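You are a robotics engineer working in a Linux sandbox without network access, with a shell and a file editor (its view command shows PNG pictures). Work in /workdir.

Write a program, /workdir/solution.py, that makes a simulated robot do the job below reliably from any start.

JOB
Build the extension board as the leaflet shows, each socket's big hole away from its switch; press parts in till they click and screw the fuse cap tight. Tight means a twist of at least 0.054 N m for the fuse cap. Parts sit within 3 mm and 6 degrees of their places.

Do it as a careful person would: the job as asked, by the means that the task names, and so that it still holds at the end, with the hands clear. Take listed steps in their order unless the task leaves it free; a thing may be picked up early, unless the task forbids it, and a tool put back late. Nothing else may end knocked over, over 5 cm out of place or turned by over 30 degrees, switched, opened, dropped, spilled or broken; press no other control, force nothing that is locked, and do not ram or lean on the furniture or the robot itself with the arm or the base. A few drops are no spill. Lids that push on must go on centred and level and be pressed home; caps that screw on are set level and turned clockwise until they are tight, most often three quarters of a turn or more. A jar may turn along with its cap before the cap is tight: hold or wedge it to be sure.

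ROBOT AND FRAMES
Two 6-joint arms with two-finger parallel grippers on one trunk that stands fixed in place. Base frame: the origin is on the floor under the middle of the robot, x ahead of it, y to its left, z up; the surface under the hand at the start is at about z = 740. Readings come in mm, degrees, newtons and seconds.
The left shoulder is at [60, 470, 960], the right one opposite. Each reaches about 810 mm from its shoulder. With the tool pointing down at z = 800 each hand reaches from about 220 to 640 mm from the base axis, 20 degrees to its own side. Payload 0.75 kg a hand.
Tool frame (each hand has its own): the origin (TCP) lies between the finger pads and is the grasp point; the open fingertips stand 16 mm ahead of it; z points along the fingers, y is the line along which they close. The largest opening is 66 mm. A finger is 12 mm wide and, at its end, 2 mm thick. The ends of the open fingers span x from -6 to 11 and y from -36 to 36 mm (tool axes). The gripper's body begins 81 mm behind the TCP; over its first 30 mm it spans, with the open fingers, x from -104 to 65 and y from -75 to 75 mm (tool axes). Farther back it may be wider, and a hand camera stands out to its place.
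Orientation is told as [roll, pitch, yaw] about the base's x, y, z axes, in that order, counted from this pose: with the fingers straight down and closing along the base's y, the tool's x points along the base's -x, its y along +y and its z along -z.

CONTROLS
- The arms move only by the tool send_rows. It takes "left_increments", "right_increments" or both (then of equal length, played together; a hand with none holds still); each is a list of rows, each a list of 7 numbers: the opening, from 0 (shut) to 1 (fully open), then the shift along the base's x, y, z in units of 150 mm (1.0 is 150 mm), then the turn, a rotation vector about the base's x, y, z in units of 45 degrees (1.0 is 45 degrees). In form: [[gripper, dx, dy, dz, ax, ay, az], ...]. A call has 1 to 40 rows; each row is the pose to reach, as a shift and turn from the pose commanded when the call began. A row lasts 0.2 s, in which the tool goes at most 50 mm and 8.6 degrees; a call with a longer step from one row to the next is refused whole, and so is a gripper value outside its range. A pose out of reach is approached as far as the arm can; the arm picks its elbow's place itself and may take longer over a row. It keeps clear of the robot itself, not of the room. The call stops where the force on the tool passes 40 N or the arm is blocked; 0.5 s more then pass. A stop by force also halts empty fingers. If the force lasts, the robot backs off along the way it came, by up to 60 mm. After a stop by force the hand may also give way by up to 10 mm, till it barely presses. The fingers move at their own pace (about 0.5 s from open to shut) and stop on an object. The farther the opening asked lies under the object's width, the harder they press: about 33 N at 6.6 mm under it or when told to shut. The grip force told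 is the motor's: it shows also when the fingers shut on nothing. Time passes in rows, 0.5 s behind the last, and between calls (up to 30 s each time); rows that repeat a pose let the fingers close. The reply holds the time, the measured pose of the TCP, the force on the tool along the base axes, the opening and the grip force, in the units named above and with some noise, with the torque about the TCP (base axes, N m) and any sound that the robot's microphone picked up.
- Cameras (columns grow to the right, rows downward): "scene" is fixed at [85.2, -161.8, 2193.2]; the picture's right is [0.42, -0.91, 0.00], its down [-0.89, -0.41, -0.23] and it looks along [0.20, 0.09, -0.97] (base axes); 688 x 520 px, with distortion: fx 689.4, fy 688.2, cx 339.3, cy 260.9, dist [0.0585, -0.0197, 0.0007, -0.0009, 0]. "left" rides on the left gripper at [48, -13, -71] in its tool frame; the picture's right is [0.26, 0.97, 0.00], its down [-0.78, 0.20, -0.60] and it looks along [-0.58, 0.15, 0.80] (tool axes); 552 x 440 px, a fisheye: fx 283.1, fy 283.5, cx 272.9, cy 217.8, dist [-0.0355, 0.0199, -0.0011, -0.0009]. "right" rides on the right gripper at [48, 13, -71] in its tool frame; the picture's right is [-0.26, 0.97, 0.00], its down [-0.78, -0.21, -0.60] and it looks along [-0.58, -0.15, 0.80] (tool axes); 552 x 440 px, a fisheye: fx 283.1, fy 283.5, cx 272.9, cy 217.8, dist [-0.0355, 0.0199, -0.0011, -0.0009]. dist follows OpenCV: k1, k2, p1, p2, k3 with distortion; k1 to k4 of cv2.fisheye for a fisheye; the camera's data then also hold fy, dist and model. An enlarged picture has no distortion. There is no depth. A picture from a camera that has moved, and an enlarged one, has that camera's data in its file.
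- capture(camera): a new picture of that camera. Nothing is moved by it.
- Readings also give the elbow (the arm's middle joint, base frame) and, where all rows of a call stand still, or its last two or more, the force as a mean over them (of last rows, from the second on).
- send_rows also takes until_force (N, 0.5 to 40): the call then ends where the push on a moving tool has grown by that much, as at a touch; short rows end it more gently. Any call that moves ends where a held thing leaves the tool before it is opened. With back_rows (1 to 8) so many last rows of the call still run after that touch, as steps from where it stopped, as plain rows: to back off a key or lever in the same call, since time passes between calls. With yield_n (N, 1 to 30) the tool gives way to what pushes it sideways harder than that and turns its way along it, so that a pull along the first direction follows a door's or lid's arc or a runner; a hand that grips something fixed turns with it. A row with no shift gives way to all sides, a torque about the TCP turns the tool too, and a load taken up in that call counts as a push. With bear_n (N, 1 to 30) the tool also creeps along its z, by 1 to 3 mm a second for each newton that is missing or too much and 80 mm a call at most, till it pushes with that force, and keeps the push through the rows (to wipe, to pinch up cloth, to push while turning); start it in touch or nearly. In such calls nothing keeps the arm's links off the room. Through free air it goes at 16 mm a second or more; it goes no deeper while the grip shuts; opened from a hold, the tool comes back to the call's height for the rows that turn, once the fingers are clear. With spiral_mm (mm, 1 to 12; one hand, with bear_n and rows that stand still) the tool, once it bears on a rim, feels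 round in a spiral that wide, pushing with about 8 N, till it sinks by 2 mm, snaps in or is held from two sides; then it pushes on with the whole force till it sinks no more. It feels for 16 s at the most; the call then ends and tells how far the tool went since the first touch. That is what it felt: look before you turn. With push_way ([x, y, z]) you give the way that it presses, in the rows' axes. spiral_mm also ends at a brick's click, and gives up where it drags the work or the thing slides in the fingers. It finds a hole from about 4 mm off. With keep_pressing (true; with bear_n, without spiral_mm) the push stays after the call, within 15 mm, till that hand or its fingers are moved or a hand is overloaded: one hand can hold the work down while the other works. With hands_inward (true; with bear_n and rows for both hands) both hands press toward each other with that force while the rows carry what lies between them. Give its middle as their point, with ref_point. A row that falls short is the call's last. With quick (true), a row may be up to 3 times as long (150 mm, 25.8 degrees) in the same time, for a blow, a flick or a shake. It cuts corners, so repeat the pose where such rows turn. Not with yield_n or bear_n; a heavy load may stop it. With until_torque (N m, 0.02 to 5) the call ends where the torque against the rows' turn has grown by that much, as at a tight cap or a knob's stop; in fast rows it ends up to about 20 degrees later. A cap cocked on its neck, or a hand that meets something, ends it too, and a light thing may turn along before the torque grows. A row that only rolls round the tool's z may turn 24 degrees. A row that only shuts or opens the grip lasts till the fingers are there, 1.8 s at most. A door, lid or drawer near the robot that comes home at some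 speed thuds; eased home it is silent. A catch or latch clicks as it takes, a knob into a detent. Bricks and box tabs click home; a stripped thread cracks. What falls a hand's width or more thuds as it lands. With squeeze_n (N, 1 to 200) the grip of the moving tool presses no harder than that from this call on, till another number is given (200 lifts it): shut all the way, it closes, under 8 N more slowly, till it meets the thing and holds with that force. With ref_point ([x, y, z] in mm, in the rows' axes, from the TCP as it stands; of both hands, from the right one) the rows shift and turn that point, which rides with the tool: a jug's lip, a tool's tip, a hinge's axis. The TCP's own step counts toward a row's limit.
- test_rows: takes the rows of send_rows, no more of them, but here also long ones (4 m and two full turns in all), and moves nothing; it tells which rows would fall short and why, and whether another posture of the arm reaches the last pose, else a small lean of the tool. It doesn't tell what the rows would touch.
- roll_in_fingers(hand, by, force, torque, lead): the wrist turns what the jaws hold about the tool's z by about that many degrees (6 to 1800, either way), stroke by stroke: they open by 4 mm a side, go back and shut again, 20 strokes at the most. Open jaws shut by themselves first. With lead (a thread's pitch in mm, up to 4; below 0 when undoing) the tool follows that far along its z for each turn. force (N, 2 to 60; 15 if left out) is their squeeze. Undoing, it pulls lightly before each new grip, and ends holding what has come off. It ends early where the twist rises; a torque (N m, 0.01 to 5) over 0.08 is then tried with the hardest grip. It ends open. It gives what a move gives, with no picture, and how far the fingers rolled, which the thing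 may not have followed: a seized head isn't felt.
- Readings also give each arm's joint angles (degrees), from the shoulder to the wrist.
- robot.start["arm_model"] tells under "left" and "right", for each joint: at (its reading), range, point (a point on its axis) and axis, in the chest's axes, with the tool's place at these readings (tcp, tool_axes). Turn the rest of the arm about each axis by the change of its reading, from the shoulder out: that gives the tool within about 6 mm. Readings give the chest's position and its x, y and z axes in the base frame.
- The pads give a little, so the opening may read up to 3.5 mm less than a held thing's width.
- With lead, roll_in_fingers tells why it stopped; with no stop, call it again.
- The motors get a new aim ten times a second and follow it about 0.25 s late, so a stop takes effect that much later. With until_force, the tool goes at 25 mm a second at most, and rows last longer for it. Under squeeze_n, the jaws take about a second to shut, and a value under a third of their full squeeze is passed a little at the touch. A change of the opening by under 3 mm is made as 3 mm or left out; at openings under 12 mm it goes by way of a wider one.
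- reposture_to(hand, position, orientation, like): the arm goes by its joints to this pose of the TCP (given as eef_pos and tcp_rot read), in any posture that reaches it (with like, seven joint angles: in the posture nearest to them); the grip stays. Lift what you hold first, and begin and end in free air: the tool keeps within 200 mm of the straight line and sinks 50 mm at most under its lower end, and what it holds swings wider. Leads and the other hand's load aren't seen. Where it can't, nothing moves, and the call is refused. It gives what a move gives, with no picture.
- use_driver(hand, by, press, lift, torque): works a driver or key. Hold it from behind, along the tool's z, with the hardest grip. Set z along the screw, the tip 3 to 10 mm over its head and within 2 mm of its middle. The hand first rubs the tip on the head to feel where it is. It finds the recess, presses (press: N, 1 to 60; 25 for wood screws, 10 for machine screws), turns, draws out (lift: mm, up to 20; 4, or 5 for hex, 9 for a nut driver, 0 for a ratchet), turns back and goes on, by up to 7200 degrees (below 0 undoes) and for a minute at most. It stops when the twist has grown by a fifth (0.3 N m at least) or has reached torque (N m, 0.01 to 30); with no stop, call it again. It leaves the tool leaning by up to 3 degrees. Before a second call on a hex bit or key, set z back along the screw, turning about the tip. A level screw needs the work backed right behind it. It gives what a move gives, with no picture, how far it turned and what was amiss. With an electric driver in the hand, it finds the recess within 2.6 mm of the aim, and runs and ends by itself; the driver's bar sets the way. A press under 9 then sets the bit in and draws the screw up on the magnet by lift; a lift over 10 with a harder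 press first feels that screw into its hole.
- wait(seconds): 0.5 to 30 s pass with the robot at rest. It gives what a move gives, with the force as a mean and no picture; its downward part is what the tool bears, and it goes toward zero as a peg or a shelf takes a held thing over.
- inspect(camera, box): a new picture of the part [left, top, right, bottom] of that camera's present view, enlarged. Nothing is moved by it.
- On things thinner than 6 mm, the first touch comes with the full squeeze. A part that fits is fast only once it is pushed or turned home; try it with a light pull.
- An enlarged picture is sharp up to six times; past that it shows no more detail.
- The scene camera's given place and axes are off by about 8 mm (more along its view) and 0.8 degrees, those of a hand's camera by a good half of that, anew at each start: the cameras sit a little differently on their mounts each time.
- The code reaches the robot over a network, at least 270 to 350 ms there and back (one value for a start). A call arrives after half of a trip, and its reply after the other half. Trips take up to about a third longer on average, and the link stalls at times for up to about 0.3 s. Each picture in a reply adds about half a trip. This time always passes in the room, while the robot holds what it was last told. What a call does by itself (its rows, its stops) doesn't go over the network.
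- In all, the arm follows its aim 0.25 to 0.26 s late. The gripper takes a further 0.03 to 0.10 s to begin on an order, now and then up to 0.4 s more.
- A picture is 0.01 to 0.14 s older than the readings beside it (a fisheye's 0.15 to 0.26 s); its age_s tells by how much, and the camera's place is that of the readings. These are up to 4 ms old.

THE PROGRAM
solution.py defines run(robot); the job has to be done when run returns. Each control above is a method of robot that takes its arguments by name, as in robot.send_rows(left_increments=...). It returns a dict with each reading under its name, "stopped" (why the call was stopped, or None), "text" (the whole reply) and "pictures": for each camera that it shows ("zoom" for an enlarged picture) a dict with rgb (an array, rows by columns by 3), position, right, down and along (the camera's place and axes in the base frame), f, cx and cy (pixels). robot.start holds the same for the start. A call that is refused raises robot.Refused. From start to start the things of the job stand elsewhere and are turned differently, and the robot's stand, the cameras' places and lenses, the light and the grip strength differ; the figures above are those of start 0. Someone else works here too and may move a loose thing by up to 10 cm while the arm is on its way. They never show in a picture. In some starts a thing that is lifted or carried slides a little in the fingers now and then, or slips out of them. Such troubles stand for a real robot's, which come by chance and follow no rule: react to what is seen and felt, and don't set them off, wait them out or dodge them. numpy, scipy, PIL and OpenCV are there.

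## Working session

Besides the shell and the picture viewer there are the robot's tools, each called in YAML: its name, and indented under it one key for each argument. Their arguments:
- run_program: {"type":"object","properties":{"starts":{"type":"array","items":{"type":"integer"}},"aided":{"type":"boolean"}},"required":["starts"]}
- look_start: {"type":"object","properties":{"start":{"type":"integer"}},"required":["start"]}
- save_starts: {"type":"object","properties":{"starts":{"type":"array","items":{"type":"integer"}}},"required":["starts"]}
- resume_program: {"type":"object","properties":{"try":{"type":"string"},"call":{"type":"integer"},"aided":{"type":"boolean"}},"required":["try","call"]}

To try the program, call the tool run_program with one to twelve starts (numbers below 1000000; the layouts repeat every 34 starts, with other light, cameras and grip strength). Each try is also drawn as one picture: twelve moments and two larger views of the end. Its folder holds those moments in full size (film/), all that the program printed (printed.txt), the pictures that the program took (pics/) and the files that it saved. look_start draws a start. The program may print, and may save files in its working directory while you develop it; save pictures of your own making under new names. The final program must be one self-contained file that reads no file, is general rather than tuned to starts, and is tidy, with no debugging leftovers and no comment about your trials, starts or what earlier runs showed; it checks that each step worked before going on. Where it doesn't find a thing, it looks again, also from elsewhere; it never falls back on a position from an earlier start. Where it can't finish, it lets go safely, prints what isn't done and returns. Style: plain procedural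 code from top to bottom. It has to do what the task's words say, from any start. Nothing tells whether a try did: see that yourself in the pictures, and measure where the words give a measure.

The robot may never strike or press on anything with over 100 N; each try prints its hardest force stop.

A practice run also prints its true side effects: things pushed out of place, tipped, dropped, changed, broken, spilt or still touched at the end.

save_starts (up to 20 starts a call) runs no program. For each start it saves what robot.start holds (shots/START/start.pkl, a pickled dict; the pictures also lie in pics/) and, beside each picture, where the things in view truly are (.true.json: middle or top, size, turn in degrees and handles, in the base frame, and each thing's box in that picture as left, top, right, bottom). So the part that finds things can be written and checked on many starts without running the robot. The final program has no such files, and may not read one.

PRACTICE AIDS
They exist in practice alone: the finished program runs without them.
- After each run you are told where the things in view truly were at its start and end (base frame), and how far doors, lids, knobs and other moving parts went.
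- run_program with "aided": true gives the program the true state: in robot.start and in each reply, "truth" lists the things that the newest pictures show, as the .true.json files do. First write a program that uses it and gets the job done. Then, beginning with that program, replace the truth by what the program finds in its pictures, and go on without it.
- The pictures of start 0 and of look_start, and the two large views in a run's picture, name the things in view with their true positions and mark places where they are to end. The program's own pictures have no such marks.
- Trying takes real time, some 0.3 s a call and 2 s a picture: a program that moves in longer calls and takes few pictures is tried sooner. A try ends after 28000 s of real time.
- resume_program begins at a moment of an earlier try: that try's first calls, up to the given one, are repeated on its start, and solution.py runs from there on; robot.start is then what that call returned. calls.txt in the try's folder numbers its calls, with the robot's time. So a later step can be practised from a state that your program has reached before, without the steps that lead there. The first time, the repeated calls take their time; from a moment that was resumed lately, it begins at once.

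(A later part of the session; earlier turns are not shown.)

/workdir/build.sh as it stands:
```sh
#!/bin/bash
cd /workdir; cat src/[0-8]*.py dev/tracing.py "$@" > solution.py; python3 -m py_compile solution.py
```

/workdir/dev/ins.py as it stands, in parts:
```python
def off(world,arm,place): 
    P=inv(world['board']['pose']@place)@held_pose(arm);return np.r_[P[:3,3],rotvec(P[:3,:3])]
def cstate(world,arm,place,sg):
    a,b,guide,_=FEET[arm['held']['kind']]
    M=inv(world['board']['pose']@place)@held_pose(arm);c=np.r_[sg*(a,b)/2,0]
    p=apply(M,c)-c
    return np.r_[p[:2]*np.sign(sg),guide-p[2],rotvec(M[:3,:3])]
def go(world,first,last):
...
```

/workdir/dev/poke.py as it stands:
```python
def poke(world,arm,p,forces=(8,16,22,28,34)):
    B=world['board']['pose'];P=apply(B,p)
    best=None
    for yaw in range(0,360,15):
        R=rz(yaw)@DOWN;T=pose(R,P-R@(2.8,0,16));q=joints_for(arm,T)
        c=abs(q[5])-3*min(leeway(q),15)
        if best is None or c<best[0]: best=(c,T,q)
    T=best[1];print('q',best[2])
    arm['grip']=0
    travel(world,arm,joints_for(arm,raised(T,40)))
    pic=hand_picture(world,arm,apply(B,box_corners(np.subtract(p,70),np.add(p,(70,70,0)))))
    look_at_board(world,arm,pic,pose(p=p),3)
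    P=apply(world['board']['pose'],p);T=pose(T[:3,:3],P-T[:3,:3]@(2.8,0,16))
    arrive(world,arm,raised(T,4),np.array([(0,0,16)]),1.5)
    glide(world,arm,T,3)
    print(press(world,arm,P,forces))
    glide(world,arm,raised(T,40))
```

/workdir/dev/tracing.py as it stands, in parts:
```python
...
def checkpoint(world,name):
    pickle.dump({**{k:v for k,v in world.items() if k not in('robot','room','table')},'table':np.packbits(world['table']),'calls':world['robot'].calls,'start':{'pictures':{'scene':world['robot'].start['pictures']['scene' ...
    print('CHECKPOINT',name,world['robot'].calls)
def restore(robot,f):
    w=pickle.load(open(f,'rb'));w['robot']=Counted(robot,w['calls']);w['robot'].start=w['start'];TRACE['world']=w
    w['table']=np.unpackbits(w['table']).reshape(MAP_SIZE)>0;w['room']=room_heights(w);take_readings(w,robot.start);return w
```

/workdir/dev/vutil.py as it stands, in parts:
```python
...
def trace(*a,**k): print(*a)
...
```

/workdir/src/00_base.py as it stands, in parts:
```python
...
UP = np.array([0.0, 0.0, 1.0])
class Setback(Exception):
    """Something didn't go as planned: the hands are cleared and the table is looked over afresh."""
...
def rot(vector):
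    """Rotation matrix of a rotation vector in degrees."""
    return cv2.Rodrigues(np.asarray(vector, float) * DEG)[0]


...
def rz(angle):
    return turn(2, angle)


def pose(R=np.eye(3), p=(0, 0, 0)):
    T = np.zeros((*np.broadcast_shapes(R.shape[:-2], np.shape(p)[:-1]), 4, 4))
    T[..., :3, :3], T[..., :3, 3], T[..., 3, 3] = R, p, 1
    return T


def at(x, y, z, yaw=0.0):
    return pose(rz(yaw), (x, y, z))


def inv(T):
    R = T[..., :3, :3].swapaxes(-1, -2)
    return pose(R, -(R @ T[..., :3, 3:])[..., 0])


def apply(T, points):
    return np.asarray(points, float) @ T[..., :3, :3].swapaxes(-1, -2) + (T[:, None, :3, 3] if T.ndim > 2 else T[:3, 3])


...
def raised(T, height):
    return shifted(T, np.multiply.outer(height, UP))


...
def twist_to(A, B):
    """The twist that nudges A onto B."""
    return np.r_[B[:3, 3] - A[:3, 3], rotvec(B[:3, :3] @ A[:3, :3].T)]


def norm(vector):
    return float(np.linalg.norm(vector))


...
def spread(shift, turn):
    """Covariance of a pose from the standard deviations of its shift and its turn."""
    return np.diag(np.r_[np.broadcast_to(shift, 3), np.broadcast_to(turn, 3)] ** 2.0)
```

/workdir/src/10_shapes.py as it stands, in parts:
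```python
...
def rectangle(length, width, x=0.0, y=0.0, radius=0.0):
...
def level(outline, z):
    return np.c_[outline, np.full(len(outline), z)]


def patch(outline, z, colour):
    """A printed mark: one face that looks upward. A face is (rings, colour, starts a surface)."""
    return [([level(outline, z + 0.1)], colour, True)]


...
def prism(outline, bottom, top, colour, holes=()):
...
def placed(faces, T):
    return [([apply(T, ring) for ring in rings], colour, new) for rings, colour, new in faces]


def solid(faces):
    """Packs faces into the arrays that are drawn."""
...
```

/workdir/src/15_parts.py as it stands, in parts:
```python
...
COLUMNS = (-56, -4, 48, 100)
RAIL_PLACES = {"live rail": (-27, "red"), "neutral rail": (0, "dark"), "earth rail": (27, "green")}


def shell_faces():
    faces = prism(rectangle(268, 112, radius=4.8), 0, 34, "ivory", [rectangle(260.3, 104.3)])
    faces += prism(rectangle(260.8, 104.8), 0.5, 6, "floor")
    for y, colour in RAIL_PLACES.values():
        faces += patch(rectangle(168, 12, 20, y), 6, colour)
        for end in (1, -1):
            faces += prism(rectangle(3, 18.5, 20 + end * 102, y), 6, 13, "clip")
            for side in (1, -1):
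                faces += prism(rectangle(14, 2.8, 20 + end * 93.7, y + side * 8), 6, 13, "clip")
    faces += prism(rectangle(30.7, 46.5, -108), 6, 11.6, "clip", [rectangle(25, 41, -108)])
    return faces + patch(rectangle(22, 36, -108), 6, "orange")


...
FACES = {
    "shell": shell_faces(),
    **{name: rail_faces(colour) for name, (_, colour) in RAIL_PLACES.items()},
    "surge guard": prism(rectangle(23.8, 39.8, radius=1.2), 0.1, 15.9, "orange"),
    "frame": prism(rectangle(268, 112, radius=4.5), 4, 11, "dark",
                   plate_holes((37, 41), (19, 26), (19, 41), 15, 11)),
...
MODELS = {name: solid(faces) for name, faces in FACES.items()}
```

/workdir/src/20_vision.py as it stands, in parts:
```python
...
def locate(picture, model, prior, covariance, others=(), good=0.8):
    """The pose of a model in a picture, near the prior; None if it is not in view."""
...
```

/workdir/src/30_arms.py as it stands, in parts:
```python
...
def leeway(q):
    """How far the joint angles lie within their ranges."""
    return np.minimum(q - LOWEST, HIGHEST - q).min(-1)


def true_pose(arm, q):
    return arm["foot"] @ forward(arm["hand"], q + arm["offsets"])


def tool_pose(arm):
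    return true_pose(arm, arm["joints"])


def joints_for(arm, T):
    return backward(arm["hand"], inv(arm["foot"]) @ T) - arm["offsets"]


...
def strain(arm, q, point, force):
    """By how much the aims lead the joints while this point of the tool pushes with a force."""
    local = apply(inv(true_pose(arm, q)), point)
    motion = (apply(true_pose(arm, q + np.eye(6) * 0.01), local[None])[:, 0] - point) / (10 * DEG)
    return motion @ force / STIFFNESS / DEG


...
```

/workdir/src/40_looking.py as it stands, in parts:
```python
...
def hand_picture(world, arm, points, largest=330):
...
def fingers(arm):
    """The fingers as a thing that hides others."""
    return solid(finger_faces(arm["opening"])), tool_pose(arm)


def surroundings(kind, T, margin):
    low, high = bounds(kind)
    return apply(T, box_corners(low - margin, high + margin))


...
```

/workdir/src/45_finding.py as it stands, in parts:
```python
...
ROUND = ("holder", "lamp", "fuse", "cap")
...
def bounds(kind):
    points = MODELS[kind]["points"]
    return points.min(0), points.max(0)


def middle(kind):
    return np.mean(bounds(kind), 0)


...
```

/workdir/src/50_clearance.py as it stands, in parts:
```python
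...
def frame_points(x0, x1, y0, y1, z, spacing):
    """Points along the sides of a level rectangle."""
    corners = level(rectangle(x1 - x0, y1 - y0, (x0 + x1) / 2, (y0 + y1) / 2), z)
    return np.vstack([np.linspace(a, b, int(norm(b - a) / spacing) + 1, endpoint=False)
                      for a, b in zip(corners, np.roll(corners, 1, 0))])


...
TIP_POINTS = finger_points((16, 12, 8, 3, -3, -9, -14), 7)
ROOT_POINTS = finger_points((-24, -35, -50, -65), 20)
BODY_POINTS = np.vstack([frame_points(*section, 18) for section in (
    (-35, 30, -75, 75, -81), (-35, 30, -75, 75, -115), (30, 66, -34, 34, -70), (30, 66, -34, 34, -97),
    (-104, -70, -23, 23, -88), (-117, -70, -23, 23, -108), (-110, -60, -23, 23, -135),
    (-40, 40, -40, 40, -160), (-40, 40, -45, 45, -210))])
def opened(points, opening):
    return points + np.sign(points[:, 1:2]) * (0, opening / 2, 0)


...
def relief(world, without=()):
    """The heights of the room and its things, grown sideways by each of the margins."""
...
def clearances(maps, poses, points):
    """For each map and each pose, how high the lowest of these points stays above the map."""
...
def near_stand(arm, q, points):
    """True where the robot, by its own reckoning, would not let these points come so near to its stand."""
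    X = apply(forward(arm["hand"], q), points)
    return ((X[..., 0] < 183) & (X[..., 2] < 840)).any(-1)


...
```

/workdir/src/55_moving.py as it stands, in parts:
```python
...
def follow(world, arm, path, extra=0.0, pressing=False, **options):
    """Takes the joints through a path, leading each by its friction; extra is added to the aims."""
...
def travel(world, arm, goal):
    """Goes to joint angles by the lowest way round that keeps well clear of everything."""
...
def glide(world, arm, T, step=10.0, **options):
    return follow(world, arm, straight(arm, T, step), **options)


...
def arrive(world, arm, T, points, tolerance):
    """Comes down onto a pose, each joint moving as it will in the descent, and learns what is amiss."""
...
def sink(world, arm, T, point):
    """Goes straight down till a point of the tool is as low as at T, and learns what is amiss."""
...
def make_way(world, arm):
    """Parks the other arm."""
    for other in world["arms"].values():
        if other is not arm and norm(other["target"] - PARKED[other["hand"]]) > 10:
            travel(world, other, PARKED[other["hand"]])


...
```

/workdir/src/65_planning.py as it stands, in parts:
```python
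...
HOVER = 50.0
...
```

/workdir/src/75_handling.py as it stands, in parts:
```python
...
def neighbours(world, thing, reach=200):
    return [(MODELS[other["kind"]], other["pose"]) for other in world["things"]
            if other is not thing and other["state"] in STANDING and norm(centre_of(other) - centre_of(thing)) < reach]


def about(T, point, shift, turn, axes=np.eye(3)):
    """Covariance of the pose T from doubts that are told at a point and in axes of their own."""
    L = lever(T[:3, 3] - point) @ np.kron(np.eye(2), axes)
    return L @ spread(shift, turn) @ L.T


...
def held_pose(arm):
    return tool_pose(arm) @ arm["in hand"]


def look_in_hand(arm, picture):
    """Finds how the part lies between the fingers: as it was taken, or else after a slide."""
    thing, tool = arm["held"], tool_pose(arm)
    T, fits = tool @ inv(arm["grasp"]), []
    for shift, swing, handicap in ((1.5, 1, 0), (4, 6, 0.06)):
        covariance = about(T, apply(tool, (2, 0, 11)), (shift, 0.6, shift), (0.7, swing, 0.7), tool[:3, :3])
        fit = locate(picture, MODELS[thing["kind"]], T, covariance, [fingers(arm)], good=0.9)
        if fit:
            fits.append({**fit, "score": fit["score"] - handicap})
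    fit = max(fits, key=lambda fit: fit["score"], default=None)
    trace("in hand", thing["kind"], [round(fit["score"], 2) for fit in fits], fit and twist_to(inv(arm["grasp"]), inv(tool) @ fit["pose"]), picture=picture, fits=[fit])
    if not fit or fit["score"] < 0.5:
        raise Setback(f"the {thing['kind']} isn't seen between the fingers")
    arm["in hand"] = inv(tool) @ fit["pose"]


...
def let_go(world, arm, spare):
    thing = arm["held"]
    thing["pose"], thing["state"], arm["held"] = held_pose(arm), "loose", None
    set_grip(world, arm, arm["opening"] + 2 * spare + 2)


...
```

```bash
cd /workdir && python3 - <<'E'
s=open('src/15_parts.py').read()
s=s.replace('''prism(rectangle(268, 112, radius=4.5), 4, 11, "dark",''','''prism(rectangle(268, 112, radius=4.5), 5, 11, "dark",''')
s=s.replace('''def shell_faces():
    faces = prism(rectangle(268, 112, radius=4.8), 0, 34, "ivory", [rectangle(260.3, 104.3)])
    faces += prism(rectangle(260.8, 104.8), 0.5, 6, "floor")''','''SHELL_WALL = prism(rectangle(268, 112, radius=4.8), 0, 34, "ivory", [rectangle(260.3, 104.3)])


def shell_faces():
    faces = SHELL_WALL + prism(rectangle(260.8, 104.8), 0.5, 6, "floor")''')
s=s.replace('''"red"), "neutral rail": (0, "dark"), "earth rail": (27, "green")}


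SHELL''','''"red"), "neutral rail": (0, "dark"), "earth rail": (27, "green")}
SHELL''')
open('src/15_parts.py','w').write(s)

s=open('src/75_handling.py').read()
s=s.replace('def look_in_hand(arm, picture):','def look_in_hand(arm, picture, others=()):')
s=s.replace('covariance, [fingers(arm)], good=0.9)','covariance, [fingers(arm), *others], good=0.9)')
open('src/75_handling.py','w').write(s)
E
cat > src/80_inserting.py <<'E'
# ---------------------------------------------------------------- putting parts in
# A part is tilted so that one corner of its foot dips into the hole, with room to spare. The corner is
# then moved against the hole's walls, and the part is righted as it goes down along them.

STEPS = [(name, at(20, y, 6)) for name, (y, _) in RAIL_PLACES.items()]
STEPS += [("surge guard", at(-108, 0, 6)), ("frame", at(0, 0, 29)), ("charger", at(-106, 24, 24))]
STEPS += [("socket", at(x, 24, 24)) for x in COLUMNS] + [("switch", at(x, -30, 24)) for x in COLUMNS]
STEPS += [("holder", at(-113, -30, 24)), ("lamp", at(-86, -30, 24)), ("cover", at(0, 0, 40))]
# Each kind's foot: its size and its tilts along x and y, how deep it goes in, and how deep its corner dips.
FEET = {kind: {"size": np.array(size), "tilts": np.array(tilts), "guide": guide, "dip": dip}
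        for kinds, size, tilts, guide, dip in (
            (RAIL_PLACES, (200, 12), (2, 23), 7, 4.3), (["surge guard"], (24, 40), (17, 10), 5.5, 3.8),
            (["frame"], (260, 104), (1.5, 3.8), 5, 3.6), (["charger"], (18, 40), (24, 11), 16, 4.7),
            (["socket"], (36, 40), (12, 11), 16, 4.7), (["switch"], (18, 25), (24, 18), 16, 4.7),
            (["holder"], (14, 14), (24, 24), 16, 4.2), (["lamp"], (10, 10), (24, 24), 16, 3.6),
            (["cover"], (200, 100), (2, 4), 12, 4), (["fuse"], (6, 6), (20, 20), 24, 2.5))
        for kind in kinds}


def board_model(world):
    """The board as it is built so far. What lies under the frame is too dim to be of use."""
    seated = [thing for thing in world["things"] if thing["state"] == "seated"]
    faces = FACES["shell"]
    if any(thing["kind"] == "frame" for thing in seated):
        faces = SHELL_WALL + patch(rectangle(260, 104), 20, "shade")
        seated = [thing for thing in seated if thing["place"][2, 3] > 20]
    return solid(faces + [face for thing in seated for face in placed(FACES[thing["kind"]], thing["place"])])


def move_board(world, T):
    world["board"]["pose"] = T
    for thing in world["things"]:
        if thing["state"] == "seated":
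            thing["pose"] = T @ thing["place"]


def look_at_board(world, arm, picture, place, doubt):
    T = world["board"]["pose"]
    others = [fingers(arm)] + ([(MODELS[arm["held"]["kind"]], held_pose(arm))] if arm["held"] else [])
    covariance = about(T, apply(T, place[:3, 3]), (doubt, doubt, 1.0), (0.3, 0.3, doubt / 3))
    fit = locate(picture, board_model(world), T, covariance, others)
    trace("board", fit and round(fit["score"], 2), fit and twist_to(T @ place, fit["pose"] @ place), picture=picture, fits=[fit])
    if not fit or fit["score"] < 0.4:
        raise Setback("the board isn't where it was")
    move_board(world, fit["pose"])


def line_up(world, arm, place, doubt, margin):
    """Finds the held part and the board in one picture."""
    kind = arm["held"]["kind"]
    low, high = bounds(kind)
    rim = frame_points(low[0] - margin, high[0] + margin, low[1] - margin, high[1] + margin, FEET[kind]["guide"], 30)
    picture = hand_picture(world, arm, np.vstack([surroundings(kind, held_pose(arm), 6),
                                                  apply(world["board"]["pose"] @ place, rim)]))
    look_in_hand(arm, picture, [(board_model(world), world["board"]["pose"])])
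    look_at_board(world, arm, picture, place, doubt)


def corners_of(kind):
    """The ways in which the foot of a part can lead: toward its corners, or all round."""
    if kind in ROUND:
        return list(rz(np.arange(0, 360, 45))[:, :2, 0])
    return [np.array(signs) for signs in ((1, 1), (-1, 1), (-1, -1), (1, -1))]


def dipped(kind, corner, sideways, depth, tilt):
    """The pose, from its seat, of a tilted part whose corner lies so far beyond its place and under the rim."""
    foot = FEET[kind]
    angles, point = foot["tilts"] * corner * tilt, np.r_[corner * foot["size"] / 2, 0]
    return pose(rot((-angles[1], angles[0], 0)), point + np.r_[corner * sideways, foot["guide"] - depth]) @ pose(p=-point)


def best_corner(world, arm, place, tried):
    """The corner with which the hand has most room, and that rather pushes the board back than away."""
    kind, seat = arm["held"]["kind"], world["board"]["pose"] @ place
    maps, corners = relief(world), corners_of(kind)
    tools = np.array([seat @ dipped(kind, corner, 0, 4, 1) @ inv(arm["in hand"]) for corner in corners])
    q, final = joints_for(arm, tools), joints_for(arm, seat @ inv(arm["in hand"]))
    tips = clearances(maps[:1], tools, opened(TIP_POINTS, arm["opening"]))[0]
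    points = np.vstack([opened(ROOT_POINTS, arm["opening"]), BODY_POINTS])
    body = clearances(maps[1:2], tools, points)[0]
    drift = seat[:2, :2].T @ (world["board"]["pose"] - world["home"])[:2, 3]
    eye = apply(tools, arm["camera"][None, :3, 3])[:, 0] - tools[:, :3, 3]
    costs = (np.abs(q - final).max(1) / 15 + np.maximum(6 - leeway(q), 0) * 3 + np.maximum(1 - tips, 0)
             + np.maximum(6 - body, 0) * 3 + 50 * near_stand(arm, q, points) + np.array(corners) @ drift / 10
             + np.maximum(0.65 - eye[:, 2] / np.linalg.norm(eye, axis=1), 0) * 12
             + [2 * sum(np.array_equal(corner, other) for other in tried) for corner in corners])
    trace("corners", costs, leeway(q).round(), tips.round(), body.round())
    return corners[costs.argmin()]


def height_left(world, arm, place):
    """How far the highest corner of the held part's foot stands above its seat."""
    foot = level(rectangle(*FEET[arm["held"]["kind"]]["size"]), 0)
    return apply(inv(world["board"]["pose"] @ place) @ held_pose(arm), foot)[:, 2].max()


def work_in(world, arm, place, corner):
    """Takes the held part from above its hole down into it; True if it went in."""
    kind = arm["held"]["kind"]
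    size, guide, dip = (FEET[kind][key] for key in ("size", "guide", "dip"))
    spare, over, long = 2.8, 2.0, size[0] > 100

    def tool(*stage):
        return world["board"]["pose"] @ place @ dipped(kind, corner, *stage) @ inv(arm["in hand"])

    glide(world, arm, tool(-spare, -8, 1), 15)
    line_up(world, arm, place, 2, 25)
    point = apply(arm["in hand"], np.r_[corner * size / 2, 0])
    arrive(world, arm, tool(-spare, -3, 1), np.array([point, arm["in hand"][:3, 3]]), 1.0)
    trace("above", corner, cstate(world, arm, place, corner))
    sink(world, arm, tool(-spare, dip, 1), point)
    trace("dipped", cstate(world, arm, place, corner), arm["force"])
    # Stages: sideways in x and y, depth, tilt along x and y, push along x and y, and the rows that it takes.
    stages = [(-spare, -spare, dip, 1, 1, 0, 0, 0)]
    if long:
        stages += [(over, -spare, dip + 0.5, 1, 1, 1, 0, 3), (over, -spare, dip + 0.5, 0, 1, 1, 0, 3)]
    stages += [(over, over, dip + 1, not long, 1, 1, 1, 3), (over, over, min(guide + 1, 10), 0, 0, 1, 1, 8),
               (0, 0, min(guide + 1, 13), 0, 0, 0, 0, 3)]
    for a, b in zip(stages, stages[1:]):
        rows = np.linspace(a, b, b[-1] + 1)[1:]
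        path = joints_for(arm, np.array([tool(row[:2], row[2], row[3:5]) for row in rows]))
        pushes = (rows[:, 5:7] * corner * 0.4) @ (world["board"]["pose"] @ place)[:3, :2].T
        follow(world, arm, path, [strain(arm, q, apply(true_pose(arm, q), point), push) for q, push in zip(path, pushes)])
        trace("stage", cstate(world, arm, place, corner), arm["force"])
    line_up(world, arm, place, 3, 25)
    trace("in?", round(height_left(world, arm, place), 1), off(world, arm, place))
    return height_left(world, arm, place) < 0.6 * guide


def press(world, arm, point, forces=(12, 20, 27, 34, 41, 48)):
    """Pushes down at a point, harder each time, till something clicks."""
    push, before = strain(arm, arm["target"], point, -UP), 0
    for force in forces:
        ramp = np.r_[np.linspace(before, force, 5)[1:], force]
        reply, before = follow(world, arm, [arm["target"]] * 5, np.outer(ramp, push), pressing=True), force
        trace("press", force, twist_to(true_pose(arm, arm["target"]), tool_pose(arm)), arm["force"])
        if "snap" in reply["text"] or reply["stopped"]:
            break
    follow(world, arm, [arm["target"]] * 2, pressing=True)
    return "snap" in reply["text"]


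def insert(world, move):
    arm = move["arm"]
    thing, place, tried = arm["held"], inv(world["board"]["pose"]) @ move["to"], []
    kind = thing["kind"]
    travel(world, arm, joints_for(arm, raised(move["to"] @ move["grasp"], HOVER)))
    line_up(world, arm, place, 4, 45)
    checkpoint(world, "above%d" % world["step"])
    wins = 0
    for _ in range(10):
        tried.append(best_corner(world, arm, place, tried))
        if work_in(world, arm, place, tried[-1]):
            wins += 1
            if wins >= world.get("repeat", 1):
                break
        glide(world, arm, raised(tool_pose(arm), 8 + FEET[kind]["guide"] - height_left(world, arm, place)))
    else:
        raise Setback(f"the {kind} doesn't go in")
    trace("TRIES", kind, wins, len(tried))
    glide(world, arm, raised(true_pose(arm, arm["target"]), -max(height_left(world, arm, place) - 1, 0)), 3)
    if kind not in RAIL_PLACES:
        clicked = press(world, arm, apply(world["board"]["pose"] @ place, middle(kind)))
        trace("pressed", clicked, off(world, arm, place))
    let_go(world, arm, 2.5)
    glide(world, arm, raised(true_pose(arm, arm["target"]), HOVER))
    thing.update(state="seated", place=place, pose=world["board"]["pose"] @ place)
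    picture = hand_picture(world, arm, surroundings(kind, thing["pose"], 25))
    look_at_board(world, arm, picture, place, 2)
    fit = locate(picture, MODELS[kind], thing["pose"], spread(1.5, 1), [fingers(arm), *neighbours(world, thing)])
    trace("check", round(fit["score"], 2), twist_to(np.eye(4), inv(thing["pose"]) @ fit["pose"]), picture=picture, fits=[fit])


E
python3 - <<'E'
s=open('/workdir/dev/ins.py').read()
s=s.replace("a,b,guide,_=FEET[arm['held']['kind']]","F=FEET[arm['held']['kind']];a,b=F['size'];guide=F['guide']")
open('/workdir/dev/ins.py','w').write(s)
E
cat > dev/e26.py <<'E'
def run(robot):
    world=restore(robot,'/workdir/runs/026_start0/ck_done4.pkl')
    t=[t for t in world['things'] if t['kind']=='charger'][0]
    T=np.array([[0.12, -0.224, 0.967, 297.683], [0.028, 0.975, 0.222, -108.67], [-0.992, 0.0, 0.124, 748.839], [0.0, 0.0, 0.0, 1.0]])
    t['pose']=pose(Rotation.from_matrix(T[:3,:3]).as_matrix(),T[:3,3])
    [t for t in world['things'] if t['kind']=='frame'][0]['place'][2,3]=29
    arm=world['arms']['left'];make_way(world,arm)
    poke(world,arm,(22,-7,41))
    world['repeat']=3
    go(world,5,11)
E
./build.sh dev/ins.py dev/poke.py dev/e26.py
```

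```text
(no output)
```

resume_program:
  try: "026_start0"
  call: 355

```text
start 0: the program ran to its end; ended at 1385 s after 338 calls; force stops 1, the hardest at 46 N; side effects: none; picture: runs/033_start0/film.png
truly, at the start (base frame, mm): board shell middle [438.0, 24.0, 757.0], turned -91.0 degrees; earth rail middle [377.0, 322.0, 748.0], turned -67.0 degrees; neutral rail middle [305.0, 364.0, 748.0], turned 87.0 degrees; live rail middle [247.0, 272.0, 748.0], turned 89.0 degrees; surge guard middle [242.0, -253.0, 748.0], turned 26.0 degrees; grid frame middle [564.0, 444.0, 746.0], turned -69.0 degrees; socket module middle [594.0, 174.0, 754.0], turned 115.0 degrees; switch module middle [458.0, -195.0, 751.0], turned 3.0 degrees; socket module middle [311.0, 103.0, 754.0], turned -75.0 degrees; switch module middle [285.0, -402.0, 751.0], turned 12.0 degrees; socket module middle [333.0, 35.0, 754.0], turned 176.0 degrees; switch module middle [342.0, -306.0, 751.0], turned 134.0 degrees; socket module middle [325.0, -158.0, 754.0], turned 103.0 degrees; switch module middle [387.0, -382.0, 751.0], turned -23.0 degrees; charging module middle [303.0, -91.0, 751.0], turned -168.0 degrees; pilot lamp middle [556.0, 267.0, 747.0], turned 33.0 degrees
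truly, at the end (base frame, mm): board shell middle [421.0, 39.0, 757.0], turned -89.0 degrees; earth rail middle [449.0, 19.0, 754.0], turned 91.0 degrees; neutral rail middle [422.0, 18.0, 754.0], turned -89.0 degrees; live rail middle [395.0, 18.0, 754.0], turned -89.0 degrees; grid frame middle [421.0, 39.0, 775.0], turned -89.0 degrees; socket module middle [444.0, 95.0, 778.0], turned -88.0 degrees; switch module middle [458.0, -195.0, 751.0], turned 3.0 degrees; socket module middle [445.0, 43.0, 778.0], turned -89.0 degrees; switch module middle [285.0, -402.0, 751.0], turned 12.0 degrees; socket module middle [447.0, -60.0, 779.0], turned -89.0 degrees; switch module middle [390.0, 94.0, 778.0], turned -88.0 degrees; socket module middle [446.0, -8.0, 778.0], turned -88.0 degrees; switch module middle [387.0, -382.0, 751.0], turned -23.0 degrees; charging module middle [443.0, 145.0, 778.0], turned 90.0 degrees; pilot lamp middle [556.0, 267.0, 747.0], turned 33.0 degrees; fuse holder middle [406.0, -300.0, 750.0], turned -38.0 degrees
.2   -3.93 -17.91  23.62   0.09] 
[659] dipped [ -2.65  -2.77   4.39 -18.05  23.88   0.21] [-2.5 -6.4  4.4] 
[660] stage [ -2.6   -3.31   5.46 -17.78  24.26  -0.18] [ -7.2 -17.2   5.1] 
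[661] stage [ 5.2  -0.32  0.41 -0.57 -0.56  0.05] [ 3.9  2.3 -0.5] 
[662] stage [ 5.92 -0.2   0.   -0.51 -1.21  0.2 ] [-5.8 -8.7 13. ] 
[663] in hand switch [(0.98), (0.89)] [-1.    0.84  0.44 -0.29  0.06 -0.42] #98
[663] board 0.75 [ 0.29  4.89 -0.35  0.06 -0.12 -0.7 ] #99
[663] in? 16.6 [ 1.62 -0.41 16.41 -0.48 -0.78  0.98] 
[664] corners [ 22.08  92.43 121.53  53.23] [  2.   8.   7. -11.] [14. 15.  3. 12.] [ 59. -23. -34.  31.] 
[666] in hand switch [(0.93), (0.89)] [-1.15  1.06  0.12 -0.49 -0.3  -0.58] #100
[666] board 0.82 [ 0.31 -0.36  0.27 -0.    0.12 -0.  ] #101
[668] above [1 1] [ -2.39  -2.91  -2.05 -17.93  23.97  -0.14] 
[669] dipped [ -3.38  -2.33   5.19 -17.76  24.18  -0.03] [-0.9 -0.7  3.2] 
[670] stage [ -3.04  -1.29   4.45 -17.62  24.59   0.08] [ -6.1 -16.4   1.8] 
[671] stage [ 1.78  0.14  3.94 -0.21 -0.19  0.06] [ 5.9  4.8 -1.1] 
[672] stage [ 1.63  0.65  8.44 -0.06 -0.36  0.18] [-2.5 -2.8  4. ] 
[673] in hand switch [(0.99), (0.93)] [-0.98  1.03  0.37 -0.46  0.37 -0.37] #102
[673] board 0.84 [-0.18  2.07 -0.35  0.24 -0.33 -0.39] #103
[673] in? 7.9 [ 0.41  0.    7.7   0.44 -0.8   0.4 ] 
[674] corners [ 27.41  89.51 118.86  53.36] [  1.   8.   7. -11.] [14. 14.  4. 12.] [ 58. -22. -33.  31.] 
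[676] in hand switch [(0.86), (0.81)] [-1.48  1.11  0.22 -0.37 -0.94 -0.68] #104
[676] board 0.8 [-0.27 -1.1   0.34 -0.25  0.07  0.41] #105
[678] above [1 1] [ -2.82  -2.78  -2.8  -17.97  24.04   0.05] 
[682] dipped [ -3.22  -5.77   5.83 -18.53  23.88  -0.06] [ 0.3 -1.2  7.3] 
[683] stage [ -2.24  -6.11   5.83 -18.25  23.68  -0.74] [ -6.3 -18.    7.3] 
[684] stage [ 4.47  1.01  8.69 -0.92 -0.43 -0.66] [ 6.   7.9 -2.9] 
[685] stage [ 4.2   1.13 12.35 -0.7  -0.8  -0.69] [-0.6  2.9  3.2] 
[686] in hand switch [(0.95), (0.89)] [-1.61  0.78  0.33 -0.01 -1.02 -0.49] #106
[686] board 0.82 [-1.05  4.92 -0.15  0.31 -0.21 -0.63] #107
[686] in? 4.2 [ 0.03  0.1   4.08 -0.07 -0.43 -0.01] 
[686] TRIES switch 3 4 
[688] press 12 [-2.52  3.76  1.54 -1.03 -2.8   0.37] [-0.4  6.3 16.4] 
[689] ROBOT send_rows heard: snap
[689] press 20 [-2.71  2.78  0.24 -2.11 -4.36  1.59] [ 5.6 15.8 24.9] 
[690] pressed True [-2.64  0.28 -1.11 -1.03  0.14  1.59] 
[693] board 0.84 [-1.01 -1.63  0.07 -0.2   0.17  0.42] #108
[693] check 0.99 [ 0.56  0.1   1.05  0.89 -1.43  0.83] #109
CHECKPOINT done10 693
```

```bash
cd /workdir; grep -v "in hand\|board\|corners" runs/033_start0/printed.txt | cut -c1-150
```

```text
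q [-51.49  58.9   43.51  -5.25  75.31   5.78]
[361] press 8 [-1.14  0.31  0.28 -0.1  -0.16 -0.11] [-1.7  4.5 12. ] 
[362] press 16 [-1.31  0.23 -0.4   0.07 -0.06 -0.08] [ 3.6 -5.5 22.4] 
[363] ROBOT send_rows heard: snap
[363] press 22 [-1.15  0.44 -1.04 -0.07 -0.02 -0.11] [-1.1  2.2 25.1] 
True
===== 5 charger
[365] plan charger right False 6.8 45 [336.99 -69.19 748.84] tilts [2, 2] 
[368] look charger [(0.93), (0.31)] [-2.78  0.16  0.69  0.09 -1.21 -0.39] #2
[370] at grasp [-0.91  0.66  0.35  0.1  -0.12  0.27] [0.6 0.7 2.5] 
[371] shut 43.7 45 [-0.83  0.48  0.06  0.03 -0.23  0.28] [0.4 1.  7.4] 
[376] put down [ 0.25  0.93  0.11  0.16 -0.28 -0.07] [-4.3 -6.4  3.6] 
[378] plan charger left True 2.8 45 [456.81 114.56 765.38] tilts [38, 45] 
[381] look charger [(0.8), (0.55)] [3.   2.51 0.31 0.04 0.33 0.23] #4
[384] at grasp [-1.16  0.18 -0.38  0.4   0.   -0.15] [-2.4  7.1  2.8] 
[385] shut 43.7 45 [-0.56 -1.28 -0.   -0.12 -0.16 -0.22] [-1.4  2.1  1.6] 
CHECKPOINT above5 388
[391] above [1 1] [ -3.41  -2.46  -4.76 -11.    24.01   0.23] 
[393] dipped [ -3.15  -2.99   4.74 -11.01  23.96   0.03] [0.7 0.5 3.1] 
[394] stage [ -0.35   1.42   5.8  -11.4   24.25   0.13] [-9.   7.1  3.5] 
[395] stage [ 3.72  4.75  7.16  0.9  -0.1  -0.1 ] [ 2.8 -1.   2.5] 
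[396] stage [ 1.68  1.39 11.81  0.42  0.    0.16] [ 2.  -2.5  2. ] 
[397] in? 3.2 [-0.54 -0.23  3.02  0.55  0.17  0.01] 
[401] above [1 1] [ -3.54  -2.21  -2.24 -11.    24.17   0.24] 
[403] dipped [ -3.35  -2.27   4.49 -11.01  24.13   0.16] [ 0.  -0.6  1.8] 
[404] stage [ -0.44   1.53   5.53 -11.26  24.36  -0.  ] [-8.4  6.8  2.7] 
[405] stage [ 3.66  4.39  6.82  0.7   0.15 -0.1 ] [ 3.7 -2.3  3.5] 
[406] stage [ 1.89  1.51 10.49  0.49 -0.05  0.04] [ 2.1 -2.5  1.9] 
[407] in? 4.1 [-0.6  -0.2   3.81  0.59  0.3  -0.05] 
[412] above [ 1 -1] [-2.38 -2.45 -2.6  10.98 23.94  0.06] 
[414] dipped [-2.16 -1.96  4.39 10.88 23.75 -0.17] [1.5 0.2 2.8] 
[415] stage [-1.23 -1.65  5.48 10.89 24.01  0.68] [ 5.3 -1.3  0.8] 
[416] stage [ 1.26  2.17  9.88 -0.15  0.26  0.15] [-1.8  1.7  2.4] 
[417] stage [ 1.63  1.53 11.61 -0.39 -0.18  0.15] [-4.6  2.4  4.7] 
[418] in? 3.4 [-0.19  0.07  3.22 -0.31 -0.31 -0.72] 
[418] TRIES charger 3 3 
[420] press 12 [-0.87 -1.58  1.35  2.07 -0.67 -0.87] [-1.2 -4.6 22.5] 
[421] ROBOT send_rows heard: snap
[421] press 20 [-0.76 -1.   -0.33  4.09 -2.7  -2.79] [  2.6 -11.3  31.2] 
[422] pressed True [ 2.19  2.28  0.34  1.57  0.47 -2.44] 
[425] check 0.99 [-0.27  0.19  0.95  0.26  0.29 -0.8 ] #20
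CHECKPOINT done5 425
===== 6 socket
[425] plan socket left True 0.5 45 [450.42  68.77 764.85] tilts [10, 10] 
[427] look socket [(0.98), (0.44), (0.58), (0.41)] [ 3.15  1.63  0.4   0.49  0.16 -0.87] #21
[433] at grasp [ 0.43  0.19  0.88  0.11 -0.08 -0.  ] [0.9 0.7 2.4] 
[434] shut 43.7 45 [ 0.64  0.08  0.7   0.15 -0.18  0.11] [ 3.5 -0.4  5.9] 
CHECKPOINT above6 438
[443] above [-1  1] [ -3.06  -3.07  -3.14 -10.8  -12.01  -0.03] 
[445] dipped [ -2.78  -3.51   5.1  -10.81 -11.94  -0.01] [-1.3  0.8  1.1] 
[446] stage [ -0.17   0.09   6.92 -10.78 -11.94  -0.71] [-8.7  5.2  1. ] 
[447] stage [ 0.94  2.28  8.63  0.49 -0.17 -0.68] [-6.2  4.3  2. ] 
[448] stage [ 0.7   1.92 11.82  0.44 -0.1  -0.08] [0.1 1.7 2.1] 
[449] in? 4.3 [ 0.32 -0.19  3.95  0.75 -0.24 -0.29] 
[453] above [-1  1] [ -3.11  -3.09  -2.92 -10.94 -12.01  -0.11] 
[455] dipped [ -3.7   -2.62   4.66 -10.75 -12.14  -0.12] [ 0.6 -0.3  1.4] 
[456] stage [ -0.15  -0.2    7.02 -10.96 -11.7   -1.05] [-8.7  4.2  0. ] 
[457] stage [ 1.09  2.12  9.7   0.4   0.01 -0.34] [-7.1  5.3  0.8] 
[458] stage [ 1.26  1.88 12.57  0.41  0.2  -0.15] [-3.1  4.3  2.5] 
[459] in? 3.2 [-0.19 -0.16  2.92  0.55  0.35 -0.26] 
[464] above [ 1 -1] [-3.26 -2.58 -4.76 10.84 12.05  0.23] 
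[466] dipped [-2.81 -3.04  4.78 10.95 11.84  0.  ] [ 2.4 -1.3  2.1] 
[467] stage [-2.05 -2.67  6.11 10.93 11.97  1.02] [-2.9  8.   0.7] 
[468] stage [-0.24 -1.38  8.92  0.08 -0.11  0.61] [ 9.5 -6.6 -1.6] 
[469] stage [-0.28 -1.37 12.64  0.15 -0.4   0.32] [ 1.3 -1.   2.5] 
[470] in? 3.7 [-0.07  0.13  3.6   0.13 -0.1   0.06] 
[470] TRIES socket 3 3 
[472] press 12 [ 1.29  0.63  0.27 -0.82  0.54  0.69] [-5.2  5.3 18.4] 
[473] ROBOT send_rows heard: snap
[473] press 20 [ 1.41  0.57 -1.24 -1.13  0.73  0.88] [ 4.4 -1.1 29.3] 
[474] pressed True [-0.6   1.48  0.39 -0.25 -0.02  0.53] 
[477] check 0.93 [ 0.86  0.28 -0.29  0.59 -1.39  0.58] #37
CHECKPOINT done6 477
===== 7 socket
[477] plan socket left True 0.0 45 [447.24  17.53 764.21] tilts [5, 5] 
[479] look socket [(0.98), (0.59), (0.63), (0.62)] [-0.96  1.56  0.82  0.23 -0.03 -1.16] #38
[482] at grasp [-0.17 -0.48  0.5  -0.36  0.12  0.1 ] [ 1.3 -1.   2. ] 
[483] shut 43.7 45 [-0.54 -0.36  0.12 -0.26  0.15  0.01] [-1.2  0.5  7.2] 
CHECKPOINT above7 486
[490] above [-1  1] [ -2.36  -2.04  -5.14 -10.82 -12.16  -0.04] 
[492] dipped [ -3.83  -1.11   4.98 -10.65 -12.27  -0.1 ] [-0.3 -0.2  2.4] 
[493] stage [ -0.32   0.54   6.48 -10.89 -12.2   -0.62] [-9.   5.3  1.4] 
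[494] stage [ 1.03  3.04  9.75  0.43  0.05 -0.38] [-8.7  6.5  1.1] 
[495] stage [-0.61  3.3  11.58  0.45 -0.37 -0.22] [0.  1.  3.3] 
[496] in? 4.8 [ 0.37  0.36  4.35  0.89 -0.48 -0.41] 
[504] above [-1  1] [ -1.65  -3.56  -1.07 -11.04 -11.72   0.28] 
[506] dipped [ -2.11  -3.1    4.37 -10.97 -11.72   0.16] [-1.6  2.   1.6] 
[507] stage [ -0.82  -0.19   6.04 -10.86 -11.85  -0.81] [-1.4 -1.6  1.6] 
[508] stage [ 0.53  3.19  7.58  0.51 -0.04 -0.33] [-3.7  1.3  0.7] 
[509] stage [ 0.01  3.26 10.08  0.63 -0.16 -0.05] [0.5 1.2 2.1] 
[510] in? 6.2 [ 0.28  0.26  5.97  0.42 -0.16 -0.32] 
[515] above [ 1 -1] [-2.75 -2.66 -2.34 10.77 11.99 -0.  ] 
[519] dipped [-1.15 -2.76  3.99 10.98 11.78 -0.07] [ 0.2 -0.5  2.3] 
[520] stage [-1.29 -2.95  5.39 10.75 12.4   0.68] [-5.5 10.7  0.6] 
[521] stage [ 0.85 -1.92  8.82  0.04 -0.16  0.47] [ 8.7 -6.1 -1.8] 
[522] stage [ 0.1  -1.25 12.92 -0.01 -0.15  0.02] [-0.7  1.8  1.1] 
[523] in? 3.2 [-0.21 -0.18  3.04  0.29  0.04 -0.12] 
[523] TRIES socket 3 3 
[525] press 12 [ 1.71 -0.53 -0.32  0.07 -0.36 -0.24] [ 2.9 -4.1 17.9] 
[526] ROBOT send_rows heard: snap
[526] press 20 [ 1.56 -0.46 -1.42  0.27 -0.67 -0.12] [ 6.5 -7.9 25.1] 
[527] pressed True [-0.78  2.02 -0.2   0.56  0.36 -0.27] 
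[530] check 0.99 [-0.12  0.06  1.19  0.45 -0.28 -0.04] #54
CHECKPOINT done7 530
===== 8 socket
[530] plan socket right True 0.3 45 [446.91 -34.5  763.75] tilts [10, 10] 
[533] look socket [(0.98), (0.54), (0.58), (0.43)] [-3.78 -1.79  1.26 -0.1   0.32  0.08] #55
[536] at grasp [-0.18  0.71  0.22  0.1   0.01  0.08] [0.2 0.8 2.5] 
[537] shut 43.7 45 [-0.48  0.2  -0.21 -0.11  0.07  0.06] [-0.4  0.7  5.7] 
CHECKPOINT above8 540
[544] above [1 1] [ -3.05  -3.04  -3.76 -10.95  11.88  -0.03] 
[546] dipped [ -3.39  -2.61   4.56 -10.95  11.87  -0.01] [-0.9 -1.3  1.7] 
[547] stage [ -1.38  -1.85   5.67 -11.18  11.97   0.55] [-6.1 -2.7  2.2] 
[548] stage [0.44 1.68 9.55 0.16 0.05 0.81] [-7.6 -6.2  0.4] 
[549] stage [ 0.5   2.02 12.68  0.25 -0.02  0.31] [-5.  -6.5  2. ] 
[550] in? 3.4 [-0.02  0.11  3.24  0.17 -0.18 -0.76] 
[554] above [1 1] [ -3.51  -2.5   -2.46 -10.79  11.93  -0.09] 
[556] dipped [ -3.44  -2.59   4.36 -10.77  11.93  -0.17] [-0.4 -0.7  1.9] 
[557] stage [ -0.37  -1.09   6.53 -11.23  11.73   0.5 ] [-2.1 -1.3  1.7] 
[558] stage [1.15 2.28 9.43 0.34 0.12 0.39] [-6.7 -4.5  2. ] 
[559] stage [ 1.33  1.8  13.15  0.24 -0.07  0.31] [-1.1 -3.2  1.7] 
[560] in? 3.2 [-0.17  0.36  3.04  0.46 -0.14 -0.4 ] 
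[566] above [-1 -1] [ -2.51  -2.82  -3.32  10.89 -11.96   0.09] 
[569] dipped [ -2.32  -2.45   4.35  10.89 -11.84   0.2 ] [0.4 0.1 1.8] 
[570] stage [ -2.5   -0.55   7.48  10.54 -12.26  -0.16] [ -5.4 -11.3   0.9] 
[571] stage [ 1.57  0.73  8.21  0.06  0.1  -0.07] [ 7.6  5.9 -0.1] 
[572] stage [ 1.11  0.91 12.72 -0.23  0.19 -0.02] [-2.4 -1.9  1.8] 
[573] in? 3.7 [ 0.29 -0.12  3.44  0.38 -0.28  0.01] 
[573] TRIES socket 3 3 
[575] press 12 [-0.97  1.55  0.89 -0.29 -0.66  0.65] [-2.9 -1.3 16.6] 
[576] ROBOT send_rows heard: snap
[576] press 20 [-0.7   1.2  -0.45 -0.76 -1.16  0.59] [ 4.5  7.4 23.4] 
[577] pressed True [ 1.53  0.35 -0.19  1.07 -0.69  0.72] 
[580] check 0.98 [ 0.44 -0.2   0.27 -0.62 -1.49  0.61] #71
CHECKPOINT done8 580
===== 9 socket
[580] plan socket right True 0.3 45 [453.44 -84.39 763.57] tilts [10, 10] 
[583] look socket [(0.97), (0.36), (0.59), (0.38)] [-1.82  0.19  0.22  0.22  0.11 -0.47] #72
[585] at grasp [-0.63 -0.34 -0.97 -0.08  0.28  0.11] [-0.9 -2.2  2.2] 
[586] shut 43.7 45 [-0.89 -0.01 -2.36 -0.3  -0.19  0.09] [-1.9 -4.4  3.1] 
CHECKPOINT above9 590
[594] above [1 1] [ -2.24  -3.23  -2.01 -11.1   11.81  -0.3 ] 
[596] dipped [ -2.65  -3.16   4.59 -11.01  11.87  -0.2 ] [1.1 0.1 2.1] 
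[597] stage [ -0.39  -1.86   7.37 -11.48  11.67   0.58] [-8.1 -4.1  1. ] 
[598] stage [ 1.54  0.69  9.1   0.1  -0.22  0.17] [ 0.   1.7 -2.7] 
[599] stage [ 1.41  0.19 13.    0.09 -0.2  -0.22] [0.5 1.1 1.4] 
[600] in? 3.0 [-0.02 -0.11  2.75  0.4  -0.5  -0.67] 
[605] above [1 1] [ -3.22  -2.02  -4.   -10.59  12.12  -0.22] 
[607] dipped [ -2.73  -2.97   6.37 -10.77  11.93  -0.37] [-1.1 -0.3  1.6] 
[608] stage [ -0.87  -2.29   7.83 -11.22  11.76   0.21] [-10.6  -4.8   2.3] 
[609] stage [ 1.55  2.6   9.87  0.46 -0.12  0.6 ] [ 4.9  7.3 -2.5] 
[610] stage [ 1.69  2.11 14.04  0.46 -0.18 -0.09] [ 1.  -1.1  1.3] 
[611] in? 2.2 [-0.04 -0.11  2.06  0.39 -0.06 -0.99] 
[615] above [ 1 -1] [-3.38 -2.19 -1.74 11.03 12.1  -0.05] 
[618] dipped [-3.64 -1.87  4.88 10.95 12.18 -0.22] [ 0.4 -0.3  2. ] 
[619] stage [ 0.31  0.93  4.07 11.14 12.17 -0.17] [ 7.9  6.5 -2.8] 
[620] stage [ 1.34  1.98  9.69  0.27  0.43 -0.44] [-4.7 -3.8  0.7] 
[621] stage [ 1.02  1.68 14.34 -0.44 -0.26 -0.36] [-9.1 -8.   1.5] 
[622] in? 2.6 [-0.05 -0.15  2.07 -0.75 -0.71  0.  ] 
[622] TRIES socket 3 3 
[624] press 12 [ 0.72  0.17 -0.51 -0.43 -0.76 -0.02] [-0.5  0.4 16.5] 
[625] press 20 [ 0.59  0.27 -0.36 -1.   -1.16  0.02] [-2.4  0.3 25.8] 
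[626] press 27 [ 0.57  0.33 -0.22 -1.27 -1.47 -0.02] [ 3.9  5.8 32.9] 
[627] ROBOT send_rows stopped in row 5 (right hand): the force on the tool passed its limit at 46 N (the readings are from after the stop); the comman
[627] press 34 [ 0.34  0.5  -0.19 -1.64 -1.77 -0.05] [1.  0.  5.4] 
[629] pressed False [-0.12  1.17  2.45 -0.45 -0.24  0.27] 
[632] check 0.96 [ 0.5  -0.32  1.3  -0.86 -1.6   0.31] #88
CHECKPOINT done9 632
===== 10 switch
[632] plan switch right True 6.6 30 [396.72  69.5  764.46] tilts [48, 35] 
[634] look switch [(0.8)] [-4.7  -4.77  0.65 -0.68 -0.4  -0.27] #89
[637] at grasp [0.29 0.2  0.28 0.01 0.06 0.05] [-4.  -0.9  2.2] 
[638] shut 28.9 30 [ 0.9   0.1  -0.01 -0.15  0.07 -0.1 ] [-3.7 -1.2  3.9] 
CHECKPOINT above10 641
[645] above [1 1] [ -3.47  -2.88  -2.31 -17.96  23.94  -0.25] 
[647] dipped [ -3.12  -3.     5.39 -18.07  23.91  -0.17] [1.7 2.9 2.3] 
[648] stage [ -3.16  -2.53   6.17 -17.61  24.3   -0.5 ] [ -6.1 -14.7   1.5] 
[649] stage [ 1.89  0.91  6.37 -0.11 -0.09 -0.08] [ 7.4  6.4 -2.7] 
[650] stage [ 1.9   0.39 11.34 -0.21 -0.36 -0.23] [0.5 1.9 2.3] 
[651] in? 5.3 [ 0.11 -0.28  5.12  0.42 -0.47  0.27] 
[656] above [1 1] [ -1.84  -3.2   -3.93 -17.91  23.62   0.09] 
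[659] dipped [ -2.65  -2.77   4.39 -18.05  23.88   0.21] [-2.5 -6.4  4.4] 
[660] stage [ -2.6   -3.31   5.46 -17.78  24.26  -0.18] [ -7.2 -17.2   5.1] 
[661] stage [ 5.2  -0.32  0.41 -0.57 -0.56  0.05] [ 3.9  2.3 -0.5] 
[662] stage [ 5.92 -0.2   0.   -0.51 -1.21  0.2 ] [-5.8 -8.7 13. ] 
[663] in? 16.6 [ 1.62 -0.41 16.41 -0.48 -0.78  0.98] 
[668] above [1 1] [ -2.39  -2.91  -2.05 -17.93  23.97  -0.14] 
[669] dipped [ -3.38  -2.33   5.19 -17.76  24.18  -0.03] [-0.9 -0.7  3.2] 
[670] stage [ -3.04  -1.29   4.45 -17.62  24.59   0.08] [ -6.1 -16.4   1.8] 
[671] stage [ 1.78  0.14  3.94 -0.21 -0.19  0.06] [ 5.9  4.8 -1.1] 
[672] stage [ 1.63  0.65  8.44 -0.06 -0.36  0.18] [-2.5 -2.8  4. ] 
[673] in? 7.9 [ 0.41  0.    7.7   0.44 -0.8   0.4 ] 
[678] above [1 1] [ -2.82  -2.78  -2.8  -17.97  24.04   0.05] 
[682] dipped [ -3.22  -5.77   5.83 -18.53  23.88  -0.06] [ 0.3 -1.2  7.3] 
[683] stage [ -2.24  -6.11   5.83 -18.25  23.68  -0.74] [ -6.3 -18.    7.3] 
[684] stage [ 4.47  1.01  8.69 -0.92 -0.43 -0.66] [ 6.   7.9 -2.9] 
[685] stage [ 4.2   1.13 12.35 -0.7  -0.8  -0.69] [-0.6  2.9  3.2] 
[686] in? 4.2 [ 0.03  0.1   4.08 -0.07 -0.43 -0.01] 
[686] TRIES switch 3 4 
[688] press 12 [-2.52  3.76  1.54 -1.03 -2.8   0.37] [-0.4  6.3 16.4] 
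[689] ROBOT send_rows heard: snap
[689] press 20 [-2.71  2.78  0.24 -2.11 -4.36  1.59] [ 5.6 15.8 24.9] 
[690] pressed True [-2.64  0.28 -1.11 -1.03  0.14  1.59] 
[693] check 0.99 [ 0.56  0.1   1.05  0.89 -1.43  0.83] #109
CHECKPOINT done10 693
```

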